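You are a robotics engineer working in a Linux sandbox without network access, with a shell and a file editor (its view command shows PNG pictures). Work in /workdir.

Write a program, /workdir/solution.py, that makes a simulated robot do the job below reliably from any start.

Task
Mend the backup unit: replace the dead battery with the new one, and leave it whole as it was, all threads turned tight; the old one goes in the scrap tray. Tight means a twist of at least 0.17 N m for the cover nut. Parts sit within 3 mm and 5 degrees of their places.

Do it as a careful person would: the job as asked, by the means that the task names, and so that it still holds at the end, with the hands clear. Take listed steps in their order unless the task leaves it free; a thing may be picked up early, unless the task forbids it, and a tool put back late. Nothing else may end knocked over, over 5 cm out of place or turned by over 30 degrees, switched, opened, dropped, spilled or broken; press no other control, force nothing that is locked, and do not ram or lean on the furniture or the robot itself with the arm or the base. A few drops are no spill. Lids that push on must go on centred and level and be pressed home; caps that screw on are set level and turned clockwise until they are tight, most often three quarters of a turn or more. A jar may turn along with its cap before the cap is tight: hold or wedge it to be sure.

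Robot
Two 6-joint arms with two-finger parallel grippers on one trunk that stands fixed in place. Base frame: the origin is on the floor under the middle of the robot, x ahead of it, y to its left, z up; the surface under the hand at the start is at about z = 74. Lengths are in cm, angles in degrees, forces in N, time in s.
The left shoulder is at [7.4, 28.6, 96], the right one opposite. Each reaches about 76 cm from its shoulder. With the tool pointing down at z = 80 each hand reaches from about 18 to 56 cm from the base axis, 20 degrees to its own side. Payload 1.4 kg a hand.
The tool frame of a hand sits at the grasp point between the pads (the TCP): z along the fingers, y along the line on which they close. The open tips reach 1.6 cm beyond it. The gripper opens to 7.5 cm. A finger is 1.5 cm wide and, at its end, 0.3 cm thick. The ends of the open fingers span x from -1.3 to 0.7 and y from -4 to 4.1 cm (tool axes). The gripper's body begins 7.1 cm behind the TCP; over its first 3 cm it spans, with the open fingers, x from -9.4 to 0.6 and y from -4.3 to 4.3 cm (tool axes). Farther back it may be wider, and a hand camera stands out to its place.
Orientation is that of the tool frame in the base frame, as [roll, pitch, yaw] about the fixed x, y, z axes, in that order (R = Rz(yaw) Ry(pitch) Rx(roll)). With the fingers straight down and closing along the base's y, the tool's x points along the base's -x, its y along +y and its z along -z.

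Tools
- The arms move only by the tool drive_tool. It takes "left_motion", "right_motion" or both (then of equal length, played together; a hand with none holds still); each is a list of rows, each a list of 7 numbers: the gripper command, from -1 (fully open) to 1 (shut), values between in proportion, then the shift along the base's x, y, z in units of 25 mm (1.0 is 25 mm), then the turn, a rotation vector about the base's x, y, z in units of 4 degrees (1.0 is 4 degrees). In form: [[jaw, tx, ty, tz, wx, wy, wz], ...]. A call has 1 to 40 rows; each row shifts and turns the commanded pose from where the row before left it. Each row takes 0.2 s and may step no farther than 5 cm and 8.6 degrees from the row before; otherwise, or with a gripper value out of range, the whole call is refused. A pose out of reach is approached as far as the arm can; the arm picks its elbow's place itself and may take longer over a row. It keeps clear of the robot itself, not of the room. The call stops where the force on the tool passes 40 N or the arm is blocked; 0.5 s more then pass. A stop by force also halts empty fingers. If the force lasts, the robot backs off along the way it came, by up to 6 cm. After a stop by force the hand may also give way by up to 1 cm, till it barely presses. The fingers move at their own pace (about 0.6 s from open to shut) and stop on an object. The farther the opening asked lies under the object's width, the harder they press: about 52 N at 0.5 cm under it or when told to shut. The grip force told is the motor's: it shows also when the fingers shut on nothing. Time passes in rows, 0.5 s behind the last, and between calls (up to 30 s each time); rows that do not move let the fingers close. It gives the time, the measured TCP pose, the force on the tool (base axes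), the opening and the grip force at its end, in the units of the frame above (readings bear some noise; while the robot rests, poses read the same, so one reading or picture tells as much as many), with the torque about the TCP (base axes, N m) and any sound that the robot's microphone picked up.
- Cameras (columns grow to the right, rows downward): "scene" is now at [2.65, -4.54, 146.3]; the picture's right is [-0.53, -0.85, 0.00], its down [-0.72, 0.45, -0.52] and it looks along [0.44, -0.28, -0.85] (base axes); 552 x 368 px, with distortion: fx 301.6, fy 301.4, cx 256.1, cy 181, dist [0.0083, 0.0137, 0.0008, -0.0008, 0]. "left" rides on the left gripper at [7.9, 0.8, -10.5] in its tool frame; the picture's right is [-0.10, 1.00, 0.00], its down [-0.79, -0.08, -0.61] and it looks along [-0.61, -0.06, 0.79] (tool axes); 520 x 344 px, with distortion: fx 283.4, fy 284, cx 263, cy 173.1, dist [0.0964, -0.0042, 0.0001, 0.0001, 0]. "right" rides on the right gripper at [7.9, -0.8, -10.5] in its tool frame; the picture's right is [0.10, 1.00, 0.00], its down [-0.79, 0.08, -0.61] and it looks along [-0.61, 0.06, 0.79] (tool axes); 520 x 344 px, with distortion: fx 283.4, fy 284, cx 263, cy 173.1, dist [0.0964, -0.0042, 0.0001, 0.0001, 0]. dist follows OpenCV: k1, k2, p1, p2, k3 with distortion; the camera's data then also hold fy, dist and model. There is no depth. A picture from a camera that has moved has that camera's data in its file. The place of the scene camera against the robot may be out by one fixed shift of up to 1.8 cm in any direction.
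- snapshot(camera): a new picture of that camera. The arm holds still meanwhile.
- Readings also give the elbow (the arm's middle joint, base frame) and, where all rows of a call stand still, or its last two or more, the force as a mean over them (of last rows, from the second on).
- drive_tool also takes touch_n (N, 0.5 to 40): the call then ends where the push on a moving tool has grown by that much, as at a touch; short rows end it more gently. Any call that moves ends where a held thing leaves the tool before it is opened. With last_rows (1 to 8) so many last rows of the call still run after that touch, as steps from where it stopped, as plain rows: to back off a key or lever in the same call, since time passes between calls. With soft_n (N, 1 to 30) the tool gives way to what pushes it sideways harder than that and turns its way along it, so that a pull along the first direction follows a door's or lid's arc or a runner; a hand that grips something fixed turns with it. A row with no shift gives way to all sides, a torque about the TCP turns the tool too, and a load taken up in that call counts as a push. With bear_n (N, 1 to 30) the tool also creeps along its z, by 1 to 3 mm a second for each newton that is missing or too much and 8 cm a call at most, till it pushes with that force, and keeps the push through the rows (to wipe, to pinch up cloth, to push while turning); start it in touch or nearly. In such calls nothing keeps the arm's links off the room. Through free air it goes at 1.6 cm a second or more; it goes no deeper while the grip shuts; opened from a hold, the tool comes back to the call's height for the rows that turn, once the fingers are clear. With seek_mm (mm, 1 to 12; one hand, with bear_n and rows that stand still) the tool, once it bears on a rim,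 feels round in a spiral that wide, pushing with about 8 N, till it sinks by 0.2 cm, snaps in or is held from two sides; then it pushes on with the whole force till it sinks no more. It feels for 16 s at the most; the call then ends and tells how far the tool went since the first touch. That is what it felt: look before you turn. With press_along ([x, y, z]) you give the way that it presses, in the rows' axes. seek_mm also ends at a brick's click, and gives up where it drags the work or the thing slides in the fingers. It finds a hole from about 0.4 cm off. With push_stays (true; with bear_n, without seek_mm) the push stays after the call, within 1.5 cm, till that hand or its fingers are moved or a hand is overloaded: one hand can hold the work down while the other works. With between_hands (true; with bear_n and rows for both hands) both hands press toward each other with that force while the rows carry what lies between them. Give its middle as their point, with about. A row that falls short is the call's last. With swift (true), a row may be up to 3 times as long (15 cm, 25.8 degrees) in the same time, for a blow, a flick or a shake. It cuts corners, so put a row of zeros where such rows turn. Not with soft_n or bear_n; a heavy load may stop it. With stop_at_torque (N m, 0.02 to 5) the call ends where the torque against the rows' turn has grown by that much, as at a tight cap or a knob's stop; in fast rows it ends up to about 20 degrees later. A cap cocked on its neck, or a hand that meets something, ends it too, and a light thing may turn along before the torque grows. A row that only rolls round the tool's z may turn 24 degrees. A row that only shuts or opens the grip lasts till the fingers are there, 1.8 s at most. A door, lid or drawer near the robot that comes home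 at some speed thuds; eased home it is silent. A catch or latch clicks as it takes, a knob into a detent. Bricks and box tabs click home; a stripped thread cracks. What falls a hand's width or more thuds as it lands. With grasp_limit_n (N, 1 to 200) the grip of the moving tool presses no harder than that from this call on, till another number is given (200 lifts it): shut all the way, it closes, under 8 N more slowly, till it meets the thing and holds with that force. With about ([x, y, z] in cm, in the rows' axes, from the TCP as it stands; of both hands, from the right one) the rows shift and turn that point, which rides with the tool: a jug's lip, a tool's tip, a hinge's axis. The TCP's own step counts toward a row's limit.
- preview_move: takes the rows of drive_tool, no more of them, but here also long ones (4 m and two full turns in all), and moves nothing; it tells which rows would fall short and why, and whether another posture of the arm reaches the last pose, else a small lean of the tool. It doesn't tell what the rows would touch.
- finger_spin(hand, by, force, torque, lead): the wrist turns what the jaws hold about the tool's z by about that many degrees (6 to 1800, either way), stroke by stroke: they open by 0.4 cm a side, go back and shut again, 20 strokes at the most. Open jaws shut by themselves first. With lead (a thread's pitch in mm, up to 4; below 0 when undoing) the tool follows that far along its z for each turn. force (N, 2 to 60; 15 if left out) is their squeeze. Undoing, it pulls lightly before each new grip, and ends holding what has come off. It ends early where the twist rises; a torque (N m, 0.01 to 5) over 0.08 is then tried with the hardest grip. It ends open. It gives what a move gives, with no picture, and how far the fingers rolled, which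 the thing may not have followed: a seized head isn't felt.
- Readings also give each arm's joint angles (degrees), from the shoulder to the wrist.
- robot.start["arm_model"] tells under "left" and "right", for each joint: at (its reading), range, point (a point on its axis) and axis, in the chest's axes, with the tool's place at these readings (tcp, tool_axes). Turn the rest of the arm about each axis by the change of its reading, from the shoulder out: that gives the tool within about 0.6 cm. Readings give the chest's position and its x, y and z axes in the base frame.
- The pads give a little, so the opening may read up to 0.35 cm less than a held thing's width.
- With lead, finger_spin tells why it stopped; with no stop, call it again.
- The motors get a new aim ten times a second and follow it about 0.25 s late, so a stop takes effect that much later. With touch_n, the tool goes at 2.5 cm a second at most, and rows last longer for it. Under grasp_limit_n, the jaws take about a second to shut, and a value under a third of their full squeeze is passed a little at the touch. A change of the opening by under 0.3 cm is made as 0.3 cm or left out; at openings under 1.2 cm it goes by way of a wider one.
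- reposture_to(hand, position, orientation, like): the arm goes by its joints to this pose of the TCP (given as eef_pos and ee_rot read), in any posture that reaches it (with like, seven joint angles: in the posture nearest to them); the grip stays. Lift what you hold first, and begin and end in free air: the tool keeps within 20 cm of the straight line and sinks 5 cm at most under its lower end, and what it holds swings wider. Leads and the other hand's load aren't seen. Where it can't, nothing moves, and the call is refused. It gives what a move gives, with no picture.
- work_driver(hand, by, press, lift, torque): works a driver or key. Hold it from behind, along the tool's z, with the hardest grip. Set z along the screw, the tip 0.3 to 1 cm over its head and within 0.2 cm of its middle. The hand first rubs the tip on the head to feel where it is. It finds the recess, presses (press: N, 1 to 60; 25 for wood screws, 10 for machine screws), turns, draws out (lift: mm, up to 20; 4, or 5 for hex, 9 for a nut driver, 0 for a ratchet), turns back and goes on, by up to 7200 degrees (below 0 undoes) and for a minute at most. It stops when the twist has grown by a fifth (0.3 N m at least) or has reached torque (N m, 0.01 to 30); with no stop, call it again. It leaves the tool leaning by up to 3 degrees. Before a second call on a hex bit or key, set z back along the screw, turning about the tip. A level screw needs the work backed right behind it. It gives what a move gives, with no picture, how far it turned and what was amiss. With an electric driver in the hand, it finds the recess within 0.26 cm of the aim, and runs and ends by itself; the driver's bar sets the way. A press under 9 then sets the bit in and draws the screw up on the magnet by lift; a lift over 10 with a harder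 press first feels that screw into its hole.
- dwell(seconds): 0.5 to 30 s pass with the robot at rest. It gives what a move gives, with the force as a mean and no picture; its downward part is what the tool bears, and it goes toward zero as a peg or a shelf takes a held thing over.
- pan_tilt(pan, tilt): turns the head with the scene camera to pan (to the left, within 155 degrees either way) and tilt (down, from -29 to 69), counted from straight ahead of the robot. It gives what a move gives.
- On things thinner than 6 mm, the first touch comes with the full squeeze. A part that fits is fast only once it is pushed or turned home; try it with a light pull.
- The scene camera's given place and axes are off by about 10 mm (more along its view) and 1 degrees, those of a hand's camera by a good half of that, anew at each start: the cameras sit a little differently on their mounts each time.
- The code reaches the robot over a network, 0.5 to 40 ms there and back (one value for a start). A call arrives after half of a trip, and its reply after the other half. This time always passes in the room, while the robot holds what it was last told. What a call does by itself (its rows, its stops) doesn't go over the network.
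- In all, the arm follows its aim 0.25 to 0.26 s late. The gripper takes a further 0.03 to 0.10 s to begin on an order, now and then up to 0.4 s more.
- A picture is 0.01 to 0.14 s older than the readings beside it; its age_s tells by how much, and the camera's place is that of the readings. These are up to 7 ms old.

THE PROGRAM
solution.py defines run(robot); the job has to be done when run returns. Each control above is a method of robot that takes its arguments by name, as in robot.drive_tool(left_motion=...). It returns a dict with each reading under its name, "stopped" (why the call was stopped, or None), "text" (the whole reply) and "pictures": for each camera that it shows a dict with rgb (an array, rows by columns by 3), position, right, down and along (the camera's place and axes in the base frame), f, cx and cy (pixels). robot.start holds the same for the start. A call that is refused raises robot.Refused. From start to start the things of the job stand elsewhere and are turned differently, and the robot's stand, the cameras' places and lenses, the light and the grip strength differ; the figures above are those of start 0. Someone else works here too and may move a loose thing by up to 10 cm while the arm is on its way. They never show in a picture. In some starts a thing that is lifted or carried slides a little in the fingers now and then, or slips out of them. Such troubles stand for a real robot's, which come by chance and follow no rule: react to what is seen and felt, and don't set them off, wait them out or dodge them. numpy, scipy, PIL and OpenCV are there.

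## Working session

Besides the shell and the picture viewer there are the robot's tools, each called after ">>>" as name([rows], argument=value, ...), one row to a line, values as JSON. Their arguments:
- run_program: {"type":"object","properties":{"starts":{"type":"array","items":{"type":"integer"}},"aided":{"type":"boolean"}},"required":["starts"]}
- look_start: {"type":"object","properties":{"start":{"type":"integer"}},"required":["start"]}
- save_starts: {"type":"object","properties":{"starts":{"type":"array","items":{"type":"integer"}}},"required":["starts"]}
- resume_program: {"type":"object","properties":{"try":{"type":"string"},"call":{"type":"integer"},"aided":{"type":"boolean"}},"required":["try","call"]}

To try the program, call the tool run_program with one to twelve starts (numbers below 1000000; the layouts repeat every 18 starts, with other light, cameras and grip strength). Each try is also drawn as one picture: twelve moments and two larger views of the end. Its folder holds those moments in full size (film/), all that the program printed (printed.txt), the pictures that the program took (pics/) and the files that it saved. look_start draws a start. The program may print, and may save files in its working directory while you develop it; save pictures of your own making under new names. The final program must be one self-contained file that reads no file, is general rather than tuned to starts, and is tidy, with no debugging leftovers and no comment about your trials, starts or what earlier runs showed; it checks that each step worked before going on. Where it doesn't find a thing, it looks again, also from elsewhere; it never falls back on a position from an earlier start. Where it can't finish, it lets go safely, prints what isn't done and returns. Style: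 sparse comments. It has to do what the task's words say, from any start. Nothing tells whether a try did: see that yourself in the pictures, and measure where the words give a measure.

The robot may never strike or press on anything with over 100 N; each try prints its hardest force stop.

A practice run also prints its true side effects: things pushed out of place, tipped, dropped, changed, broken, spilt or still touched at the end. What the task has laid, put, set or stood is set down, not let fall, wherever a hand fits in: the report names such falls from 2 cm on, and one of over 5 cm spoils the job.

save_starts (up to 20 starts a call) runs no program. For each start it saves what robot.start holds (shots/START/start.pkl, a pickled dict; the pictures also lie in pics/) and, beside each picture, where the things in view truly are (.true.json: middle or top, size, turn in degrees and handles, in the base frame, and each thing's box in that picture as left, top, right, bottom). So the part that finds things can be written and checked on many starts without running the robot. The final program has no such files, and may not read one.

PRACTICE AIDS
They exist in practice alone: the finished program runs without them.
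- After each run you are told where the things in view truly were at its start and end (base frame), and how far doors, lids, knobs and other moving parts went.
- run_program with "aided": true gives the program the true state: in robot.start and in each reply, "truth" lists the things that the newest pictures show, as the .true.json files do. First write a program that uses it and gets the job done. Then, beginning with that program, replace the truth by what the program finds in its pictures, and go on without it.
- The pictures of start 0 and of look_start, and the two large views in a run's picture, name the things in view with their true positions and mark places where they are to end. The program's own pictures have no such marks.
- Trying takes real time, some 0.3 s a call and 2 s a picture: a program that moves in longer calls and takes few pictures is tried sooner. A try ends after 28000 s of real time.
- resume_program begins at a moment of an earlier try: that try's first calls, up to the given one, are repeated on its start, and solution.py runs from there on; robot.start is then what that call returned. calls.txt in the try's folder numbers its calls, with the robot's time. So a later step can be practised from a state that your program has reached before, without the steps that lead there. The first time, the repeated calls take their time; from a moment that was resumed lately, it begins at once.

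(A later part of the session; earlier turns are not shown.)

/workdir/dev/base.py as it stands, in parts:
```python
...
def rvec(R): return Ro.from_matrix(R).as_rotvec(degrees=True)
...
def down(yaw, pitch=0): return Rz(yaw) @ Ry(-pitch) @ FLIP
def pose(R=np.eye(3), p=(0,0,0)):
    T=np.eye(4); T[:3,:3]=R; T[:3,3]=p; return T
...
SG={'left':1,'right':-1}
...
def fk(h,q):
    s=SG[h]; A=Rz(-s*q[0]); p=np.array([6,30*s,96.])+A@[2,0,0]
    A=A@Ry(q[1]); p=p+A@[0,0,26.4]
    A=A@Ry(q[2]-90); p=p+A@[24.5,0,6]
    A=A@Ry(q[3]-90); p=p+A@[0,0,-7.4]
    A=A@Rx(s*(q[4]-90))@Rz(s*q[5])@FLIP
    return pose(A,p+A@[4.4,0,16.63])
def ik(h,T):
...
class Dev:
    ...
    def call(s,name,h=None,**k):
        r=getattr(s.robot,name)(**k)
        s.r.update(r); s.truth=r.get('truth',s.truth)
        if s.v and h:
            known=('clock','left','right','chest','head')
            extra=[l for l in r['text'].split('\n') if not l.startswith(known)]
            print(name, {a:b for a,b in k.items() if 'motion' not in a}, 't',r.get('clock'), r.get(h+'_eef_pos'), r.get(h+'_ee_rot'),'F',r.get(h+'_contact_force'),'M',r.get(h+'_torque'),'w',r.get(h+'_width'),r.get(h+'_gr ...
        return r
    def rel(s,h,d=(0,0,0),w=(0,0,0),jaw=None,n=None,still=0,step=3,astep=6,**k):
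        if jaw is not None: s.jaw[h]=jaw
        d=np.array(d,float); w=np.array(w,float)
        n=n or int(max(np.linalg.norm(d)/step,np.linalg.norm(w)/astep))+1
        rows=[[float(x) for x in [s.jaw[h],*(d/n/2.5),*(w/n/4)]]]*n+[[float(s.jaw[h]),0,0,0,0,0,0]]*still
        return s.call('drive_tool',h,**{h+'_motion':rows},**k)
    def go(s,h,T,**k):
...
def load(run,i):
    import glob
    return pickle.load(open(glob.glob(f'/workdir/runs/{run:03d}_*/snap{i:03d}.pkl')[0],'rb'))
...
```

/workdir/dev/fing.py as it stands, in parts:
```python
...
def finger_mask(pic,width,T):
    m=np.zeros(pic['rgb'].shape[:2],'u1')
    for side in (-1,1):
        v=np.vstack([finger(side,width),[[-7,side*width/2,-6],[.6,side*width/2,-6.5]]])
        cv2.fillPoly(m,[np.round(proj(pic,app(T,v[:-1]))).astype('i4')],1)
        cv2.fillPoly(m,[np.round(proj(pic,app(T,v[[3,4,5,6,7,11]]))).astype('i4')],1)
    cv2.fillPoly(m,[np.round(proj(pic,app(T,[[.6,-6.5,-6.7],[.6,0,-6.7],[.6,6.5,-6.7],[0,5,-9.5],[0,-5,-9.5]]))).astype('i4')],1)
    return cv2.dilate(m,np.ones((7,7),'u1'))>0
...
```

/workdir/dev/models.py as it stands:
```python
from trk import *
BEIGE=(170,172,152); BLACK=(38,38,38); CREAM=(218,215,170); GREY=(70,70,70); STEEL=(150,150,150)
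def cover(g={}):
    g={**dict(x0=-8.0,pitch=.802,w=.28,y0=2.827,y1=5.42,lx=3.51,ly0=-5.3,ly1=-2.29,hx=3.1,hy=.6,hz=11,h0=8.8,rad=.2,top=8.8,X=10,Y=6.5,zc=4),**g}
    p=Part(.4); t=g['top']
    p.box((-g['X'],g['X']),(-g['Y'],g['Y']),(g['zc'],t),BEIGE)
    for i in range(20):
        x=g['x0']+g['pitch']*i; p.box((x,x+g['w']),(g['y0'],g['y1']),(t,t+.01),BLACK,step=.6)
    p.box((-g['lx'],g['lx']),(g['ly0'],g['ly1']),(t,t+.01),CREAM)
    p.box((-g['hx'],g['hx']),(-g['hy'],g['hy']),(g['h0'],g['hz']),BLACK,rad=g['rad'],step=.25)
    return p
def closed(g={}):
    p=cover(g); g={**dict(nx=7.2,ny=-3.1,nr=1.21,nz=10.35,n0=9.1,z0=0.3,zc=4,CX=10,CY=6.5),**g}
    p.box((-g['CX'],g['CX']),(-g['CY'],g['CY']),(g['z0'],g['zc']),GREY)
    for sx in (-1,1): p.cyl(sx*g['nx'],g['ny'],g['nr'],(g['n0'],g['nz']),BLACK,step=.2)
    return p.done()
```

View /workdir/tmp/a.png

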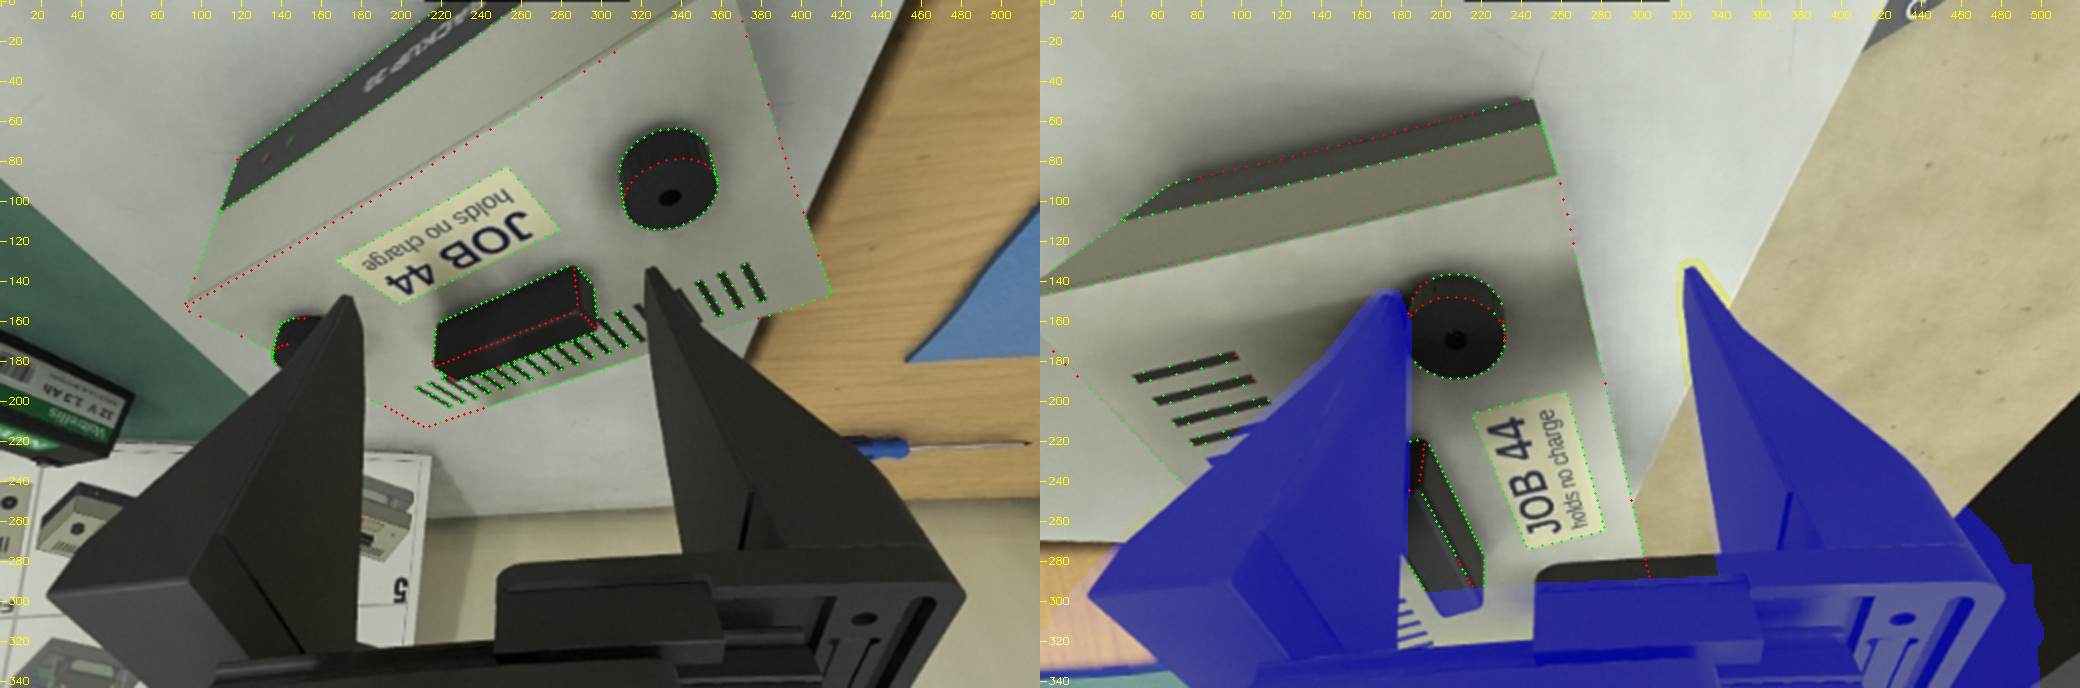

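```bash
cd /workdir; sed -i 's/\[\[.6,-6.5,-6.7\],\[.6,0,-6.7\],\[.6,6.5,-6.7\]/[[.6,-6.5,-6.25],[.6,0,-6.25],[.6,6.5,-6.25]/' dev/fing.py
sed -i 's/hx=3.1,hy=.6,hz=11,h0=8.8/hx=3.16,hy=.77,hz=10.96,h0=8.86/; s/pitch=.802/pitch=.801/; s/nz=10.35,n0=9.1,z0=0.3/nz=10.36,n0=9.22,z0=0.5/' dev/models.py
cat > solution.py <<'E'
import sys; sys.path.insert(0,'/workdir/dev')
from base import *
def run(robot):
    D=Dev(robot,False); cmd={h:D.T(h) for h in SG}; L=[]
    def send(qs,tag):
        mv={}
        for h in SG:
            rows=[]
            for q in qs[h]:
                T=fk(h,q); rows.append([-1.,*map(float,(T[:3,3]-cmd[h][:3,3])/2.5),*map(float,rvec(T[:3,:3]@cmd[h][:3,:3].T)/4)]); cmd[h]=T
            mv[h+'_motion']=rows
        r=D.call('drive_tool',**mv)
        L.append((tag,r['clock'],r['stopped'],{h:(qs[h][-1],ik(h,D.T(h)),r[h+'_contact_force'],r[h+'_torque']) for h in SG}))
    q0={'left':ik('left',pose(down(30),[48,25,90])),'right':ik('right',pose(down(0),[32,-25,92]))}
    qs={h:ik(h,cmd[h]) for h in SG}
    send({h:[qs[h]+(q0[h]-qs[h])*u for u in np.linspace(0,1,16)[1:]] for h in SG},'go')
    for i in range(3): send({h:[q0[h]] for h in SG},'still')
    amp=np.array([1,1,-1,2,2,2])
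    for a in [*np.arange(.25,2.01,.25),2,2,*np.arange(1.75,-2.01,-.25),*np.arange(-1.75,.01,.25)]:
        send({h:[q0[h]+a*amp] for h in SG},'slow')
    for a0,a1,n in [(0,3,1),(3,0,1),(0,3,3),(3,0,3),(0,-3,8),(-3,0,8)]:
        send({h:[q0[h]+a*amp for a in np.linspace(a0,a1,n+1)[1:]] for h in SG},f'step{n}')
        send({h:[q0[h]+a1*amp] for h in SG},'still')
    for pre in (3,-3):
        send({h:[q0[h]+a*amp for a in [pre/2,pre,pre,pre]] for h in SG},'off')
        send({h:[q0[h]+a*amp for a in [-1.2,1,-.85,.7,-.55,.4,-.25,.12,0]] for h in SG},'dither')
        send({h:[q0[h]+a*amp for a in [pre/2,pre,pre,pre]] for h in SG},'off')
        send({h:[q0[h]+a*amp for a in np.repeat([-1.2,1,-.85,.7,-.55,.4,-.25,.12,0],2)] for h in SG},'dither2')
    pickle.dump((q0,L),open('L.pkl','wb'))
E
```

```text
(no output)
```

>>> run_program(starts=[1,3])

```text
start 1: the program crashed; ended at 31 s after 39 calls; force stops 0; side effects: none; picture: runs/007_start1/film.png
truly, at the start (base frame, cm): backup unit case middle [49.9, 37.2, 78.9], turned -91.0 degrees; new battery middle [58.3, 1.0, 76.8], turned -102.0 degrees; backup unit cover middle [49.9, 37.2, 81.5], turned -91.0 degrees; cover nut middle [47.0, 44.4, 83.6], turned -91.0 degrees; cover nut middle [46.7, 30.0, 83.6], turned -91.0 degrees; scrap tray top [50.8, -18.9, 74.4], turned -72.0 degrees; scrap tray middle [50.8, -18.9, 75.7], turned -72.0 degrees; folded orange t-shirt middle [50.7, -47.7, 76.9], turned -89.0 degrees; folded orange t-shirt middle [52.5, -48.4, 74.9], turned -91.0 degrees
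truly, at the end (base frame, cm): backup unit case middle [49.9, 37.2, 78.9], turned -91.0 degrees; new battery middle [58.3, 1.0, 76.8], turned -102.0 degrees; backup unit cover middle [49.9, 37.2, 81.5], turned -91.0 degrees; cover nut middle [47.0, 44.4, 83.6], turned -91.0 degrees; cover nut middle [46.7, 30.0, 83.6], turned -91.0 degrees; scrap tray top [50.8, -18.9, 74.4], turned -72.0 degrees; scrap tray middle [50.8, -18.9, 75.7], turned -72.0 degrees; folded orange t-shirt middle [50.7, -47.7, 76.9], turned -89.0 degrees; folded orange t-shirt middle [52.5, -48.4, 74.9], turned -91.0 degrees; backup unit leaflet middle [80.8, 0.7, 87.3], turned -95.0 degrees
Traceback (most recent call last):
  File "solution.py", line 22, in run
    send({h:[q0[h]+a*amp for a in np.linspace(a0,a1,n+1)[1:]] for h in SG},f'step{n}')
    ~~~~^^^^^^^^^^^^^^^^^^^^^^^^^^^^^^^^^^^^^^^^^^^^^^^^^^^^^^^^^^^^^^^^^^^^^^^^^^^^^^
  File "solution.py", line 12, in send
    r=D.call('drive_tool',**mv)
  File "/workdir/dev/base.py", line 47, in call
    r=getattr(s.robot,name)(**k)
Refused: row 1 steps farther than a row can; nothing moved

start 3: the program crashed; ended at 32 s after 39 calls; force stops 0; side effects: none; picture: runs/007_start3/film.png
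truly, at the start (base frame, cm): backup unit case middle [52.1, 17.9, 78.9], turned -73.0 degrees; new battery middle [70.9, -13.6, 76.8], turned -85.0 degrees; backup unit cover middle [52.1, 17.9, 81.5], turned -73.0 degrees; cover nut middle [47.0, 23.8, 83.6], turned -73.0 degrees; cover nut middle [51.3, 10.1, 83.6], turned -73.0 degrees; scrap tray top [50.9, -23.6, 74.4], turned -93.0 degrees; scrap tray middle [50.9, -23.6, 75.7], turned -93.0 degrees
truly, at the end (base frame, cm): backup unit case middle [52.1, 17.9, 78.9], turned -73.0 degrees; new battery middle [70.9, -13.6, 76.8], turned -85.0 degrees; backup unit cover middle [52.1, 17.9, 81.5], turned -73.0 degrees; cover nut middle [47.0, 23.8, 83.6], turned -73.0 degrees; cover nut middle [51.3, 10.1, 83.6], turned -73.0 degrees; scrap tray top [50.9, -23.6, 74.4], turned -93.0 degrees; scrap tray middle [50.9, -23.6, 75.7], turned -93.0 degrees; screen cloth middle [63.2, 60.2, 74.3], its own corners [[53.7, 49.5, 74.3], [73.4, 50.6, 74.3], [72.3, 70.4, 74.3], [52.6, 69.3, 74.3]], 100% lying open
Traceback (most recent call last):
  File "solution.py", line 22, in run
    send({h:[q0[h]+a*amp for a in np.linspace(a0,a1,n+1)[1:]] for h in SG},f'step{n}')
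    ~~~~^^^^^^^^^^^^^^^^^^^^^^^^^^^^^^^^^^^^^^^^^^^^^^^^^^^^^^^^^^^^^^^^^^^^^^^^^^^^^^
  File "solution.py", line 12, in send
    r=D.call('drive_tool',**mv)
  File "/workdir/dev/base.py", line 47, in call
    r=getattr(s.robot,name)(**k)
Refused: row 1 steps farther than a row can; nothing moved
```

```bash
cd /workdir; cat > tmp/g.py <<'E'
import sys; sys.path.insert(0,'dev')
from base import *
q0,L=pickle.load(open('runs/007_start1/L.pkl','rb')); q1,L1=pickle.load(open('runs/007_start3/L.pkl','rb'))
print(q0)
for (tag,t,st,d),(_,_,_,d1) in zip(L,L1):
    h='left'
    print(tag,t,'%.2f'%(d[h][0]-q0[h])[0],d[h][1]-d[h][0],d['right'][1]-d['right'][0],d1[h][1]-d1[h][0],st or '')
E
python3 tmp/g.py
```

```text
Traceback (most recent call last):
  File "/workdir/tmp/g.py", line 3, in <module>
    q0,L=pickle.load(open('runs/007_start1/L.pkl','rb')); q1,L1=pickle.load(open('runs/007_start3/L.pkl','rb'))
                     ~~~~^^^^^^^^^^^^^^^^^^^^^^^^^^^^^^
FileNotFoundError: [Errno 2] No such file or directory: 'runs/007_start1/L.pkl'
```

```bash
cd /workdir; ls; ls dev runs | head -80; cat dev/base.py; cat solution.py
```

```text
dev
pics
runs
shots
solution.py
start0
tmp
dev:
__pycache__
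ba.py
base.py
fing.py
models.py
trk.py

runs:
002_start1
003_start0
004_start4
005_start4
006_start0
006_start1
006_start10
006_start11
006_start14
006_start15
006_start17
006_start2
006_start3
006_start5
006_start7
006_start8
007_start1
007_start3
import numpy as np, pickle, os, time
from scipy.spatial.transform import Rotation as Ro
np.set_printoptions(precision=2, suppress=True, linewidth=170)
FLIP = np.diag([-1., 1, -1])
def rot(v): return Ro.from_rotvec(v, degrees=True).as_matrix()
def rvec(R): return Ro.from_matrix(R).as_rotvec(degrees=True)
def Rx(a): return rot([a,0,0])
def Ry(a): return rot([0,a,0])
def Rz(a): return rot([0,0,a])
def R_of(rpy): return Ro.from_euler('xyz', rpy, degrees=True).as_matrix()
def down(yaw, pitch=0): return Rz(yaw) @ Ry(-pitch) @ FLIP
def pose(R=np.eye(3), p=(0,0,0)):
    T=np.eye(4); T[:3,:3]=R; T[:3,3]=p; return T
def inv(T): return pose(T[:3,:3].T, -T[:3,:3].T@T[:3,3])
def app(T,P): return np.asarray(P,float)@T[:3,:3].T+T[:3,3]
SG={'left':1,'right':-1}
LIM=np.array([[-148,173],[-88,118],[2,175],[-88,88],[2,178],[-118,118]],float)
def fk(h,q):
    s=SG[h]; A=Rz(-s*q[0]); p=np.array([6,30*s,96.])+A@[2,0,0]
    A=A@Ry(q[1]); p=p+A@[0,0,26.4]
    A=A@Ry(q[2]-90); p=p+A@[24.5,0,6]
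    A=A@Ry(q[3]-90); p=p+A@[0,0,-7.4]
    A=A@Rx(s*(q[4]-90))@Rz(s*q[5])@FLIP
    return pose(A,p+A@[4.4,0,16.63])
def ik(h,T):
    s=SG[h]; R=T[:3,:3]; W=T[:3,3]-R@[4.4,0,16.63]-[6,30*s,96]
    psi=np.degrees(np.arctan2(W[1],W[0]))
    ph,a,b=Ro.from_matrix(Rz(-psi)@R@FLIP).as_euler('YXZ',degrees=True)
    r=np.hypot(W[0],W[1])-2+7.4*np.sin(np.radians(ph)); z=W[2]+7.4*np.cos(np.radians(ph))
    L1,L2=26.4,np.hypot(24.5,6); d=np.hypot(r,z)
    c=(d*d-L1*L1-L2*L2)/(2*L1*L2)
    if abs(c)>1: return None
    e=np.arccos(c); q2=np.degrees(np.arctan2(r,z)-np.arctan2(L2*np.sin(e),L1+L2*np.cos(e)))
    q3=np.degrees(e+np.arctan2(6,24.5))
    return np.array([-s*psi,q2,q3,ph+180-q2-q3,90+s*a,s*b])
def ok(h,T,m=3):
    q=ik(h,T)
    return q is not None and (q>LIM[:,0]+m).all() and (q<LIM[:,1]-m).all() and q[2]>13.8+15
def campose(p): return pose(np.array([p['right'],p['down'],p['along']]).T, p['position'])
class Dev:
    def __init__(s, robot, verbose=True):
        s.robot=robot; s.r=dict(robot.start); s.log=[]; s.v=verbose; s.truth=robot.start.get('truth'); s.jaw={}
        for h in SG: s.jaw[h]=1. if s.r.get(h+'_grip_force',0)>5 else 1-2*s.r.get(h+'_width',7.5)/7.5
    def T(s,h): return pose(R_of(s.r[h+'_ee_rot']), s.r[h+'_eef_pos'])
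    def q(s,h): return np.delete(s.r[h+'_joint angles'],2)
    def call(s,name,h=None,**k):
        r=getattr(s.robot,name)(**k)
        s.r.update(r); s.truth=r.get('truth',s.truth)
        if s.v and h:
            known=('clock','left','right','chest','head')
            extra=[l for l in r['text'].split('\n') if not l.startswith(known)]
            print(name, {a:b for a,b in k.items() if 'motion' not in a}, 't',r.get('clock'), r.get(h+'_eef_pos'), r.get(h+'_ee_rot'),'F',r.get(h+'_contact_force'),'M',r.get(h+'_torque'),'w',r.get(h+'_width'),r.get(h+'_grip_force'), extra)
        return r
    def rel(s,h,d=(0,0,0),w=(0,0,0),jaw=None,n=None,still=0,step=3,astep=6,**k):
        if jaw is not None: s.jaw[h]=jaw
        d=np.array(d,float); w=np.array(w,float)
        n=n or int(max(np.linalg.norm(d)/step,np.linalg.norm(w)/astep))+1
        rows=[[float(x) for x in [s.jaw[h],*(d/n/2.5),*(w/n/4)]]]*n+[[float(s.jaw[h]),0,0,0,0,0,0]]*still
        return s.call('drive_tool',h,**{h+'_motion':rows},**k)
    def go(s,h,T,**k):
        C=s.T(h)
        if not ok(h,T,0): print('NOT OK', T[:3,3], ik(h,T))
        return s.rel(h,T[:3,3]-C[:3,3],rvec(T[:3,:3]@C[:3,:3].T),**k)
    def snap(s,c,tag=''):
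        r=s.call('snapshot',camera=c); p=r['pictures'][c]
        e=dict(tag=tag,cam=c,pic=p,truth=s.truth,r={k:v for k,v in s.r.items() if k not in('pictures','truth','text','arm_model')})
        pickle.dump(e,open('snap%03d.pkl'%len(s.log),'wb')); s.log.append(1)
        return p
    def thing(s,name): return [t for t in s.truth if t['name']==name]
import cv2
def Kd(p): return np.array([[p['f'],0,p['cx']],[0,p['fy'],p['cy']],[0,0,1.]]), np.array(p['dist'],float)
def proj(p,Pc):
    Pc=np.asarray(Pc,float); z=np.maximum(Pc[...,2],1e-3); x=Pc[...,0]/z; y=Pc[...,1]/z
    k1,k2,p1,p2,k3=p['dist']; r=np.minimum(x*x+y*y,4); g=1+r*(k1+r*(k2+r*k3))
    return np.stack([(x*g+2*p1*x*y+p2*(r+2*x*x))*p['f']+p['cx'],(y*g+p1*(r+2*y*y)+2*p2*x*y)*p['fy']+p['cy']],-1)
def rays(p,uv):
    K,d=Kd(p); n=cv2.undistortPointsIter(np.asarray(uv,float).reshape(-1,1,2),K,d,None,None,(3,30,1e-9)).reshape(-1,2)
    return np.c_[n,np.ones(len(n))]
def load(run,i):
    import glob
    return pickle.load(open(glob.glob(f'/workdir/runs/{run:03d}_*/snap{i:03d}.pkl')[0],'rb'))
def rectify(p,Tco,z,xr,yr,s=50,grid=True,gain=1):
    xs=np.arange(xr[0],xr[1],1/s); ys=np.arange(yr[1],yr[0],-1/s)
    X,Y=np.meshgrid(xs,ys); uv=proj(p,app(Tco,np.stack([X,Y,X*0+z],-1))).astype('f4')
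    im=cv2.remap(p['rgb'],uv[...,0],uv[...,1],cv2.INTER_CUBIC)[:,:,::-1].copy()
    if gain!=1: im=(255*(im/255.)**(1/gain)).astype('u1')
    if grid:
        for x in range(int(np.ceil(xr[0])),int(xr[1])+1):
            for y in range(int(np.ceil(yr[0])),int(yr[1])+1):
                c=(int(round((x-xr[0])*s)),int(round((yr[1]-y)*s))); cv2.drawMarker(im,c,(0,0,255) if x%5 and y%5 else (255,0,0),0,5)
            cv2.putText(im,str(x),(int((x-xr[0])*s)-5,12),0,.4,(0,255,255),1)
        for y in range(int(np.ceil(yr[0])),int(yr[1])+1): cv2.putText(im,str(y),(2,int((yr[1]-y)*s)+4),0,.4,(0,255,255),1)
    return im
def pnp(p,P,uv,T0):
    from scipy.optimize import least_squares
    f=lambda x:(proj(p,app(T0@pose(rot(x[:3]),x[3:]),P))-uv).ravel()
    r=least_squares(f,np.zeros(6)); return T0@pose(rot(r.x[:3]),r.x[3:]), r.fun
def zoom(p,out,sc=3,gain=1,draw=None):
    im=p['rgb'][:,:,::-1]
    if gain!=1: im=(255*(im/255.)**(1/gain)).astype('u1')
    im=cv2.resize(im,None,fx=sc,fy=sc,interpolation=cv2.INTER_CUBIC)
    for x in range(0,p['rgb'].shape[1],20):
        cv2.line(im,(int((x+.5)*sc),0),(int((x+.5)*sc),6),(0,255,255)); cv2.putText(im,str(x),(int(x*sc)-10,18),0,.35,(0,255,255),1)
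    for y in range(0,p['rgb'].shape[0],20):
        cv2.line(im,(0,int((y+.5)*sc)),(6,int((y+.5)*sc)),(0,255,255)); cv2.putText(im,str(y),(8,int(y*sc)+4),0,.35,(0,255,255),1)
    if out: cv2.imwrite(out,im)
    return im
import sys; sys.path.insert(0,'/workdir/dev')
from base import *
def run(robot):
    D=Dev(robot,False); cmd={h:D.T(h) for h in SG}; L=[]
    def send(qs,tag):
        mv={}
        for h in SG:
            rows=[]
            for q in qs[h]:
                T=fk(h,q); rows.append([-1.,*map(float,(T[:3,3]-cmd[h][:3,3])/2.5),*map(float,rvec(T[:3,:3]@cmd[h][:3,:3].T)/4)]); cmd[h]=T
            mv[h+'_motion']=rows
        r=D.call('drive_tool',**mv)
        L.append((tag,r['clock'],r['stopped'],{h:(qs[h][-1],ik(h,D.T(h)),r[h+'_contact_force'],r[h+'_torque']) for h in SG}))
    q0={'left':ik('left',pose(down(30),[48,25,90])),'right':ik('right',pose(down(0),[32,-25,92]))}
    qs={h:ik(h,cmd[h]) for h in SG}
    send({h:[qs[h]+(q0[h]-qs[h])*u for u in np.linspace(0,1,16)[1:]] for h in SG},'go')
    for i in range(3): send({h:[q0[h]] for h in SG},'still')
    amp=np.array([1,1,-1,2,2,2])
    for a in [*np.arange(.25,2.01,.25),2,2,*np.arange(1.75,-2.01,-.25),*np.arange(-1.75,.01,.25)]:
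        send({h:[q0[h]+a*amp] for h in SG},'slow')
    for a0,a1,n in [(0,3,1),(3,0,1),(0,3,3),(3,0,3),(0,-3,8),(-3,0,8)]:
        send({h:[q0[h]+a*amp for a in np.linspace(a0,a1,n+1)[1:]] for h in SG},f'step{n}')
        send({h:[q0[h]+a1*amp] for h in SG},'still')
    for pre in (3,-3):
        send({h:[q0[h]+a*amp for a in [pre/2,pre,pre,pre]] for h in SG},'off')
        send({h:[q0[h]+a*amp for a in [-1.2,1,-.85,.7,-.55,.4,-.25,.12,0]] for h in SG},'dither')
        send({h:[q0[h]+a*amp for a in [pre/2,pre,pre,pre]] for h in SG},'off')
        send({h:[q0[h]+a*amp for a in np.repeat([-1.2,1,-.85,.7,-.55,.4,-.25,.12,0],2)] for h in SG},'dither2')
    pickle.dump((q0,L),open('L.pkl','wb'))
```

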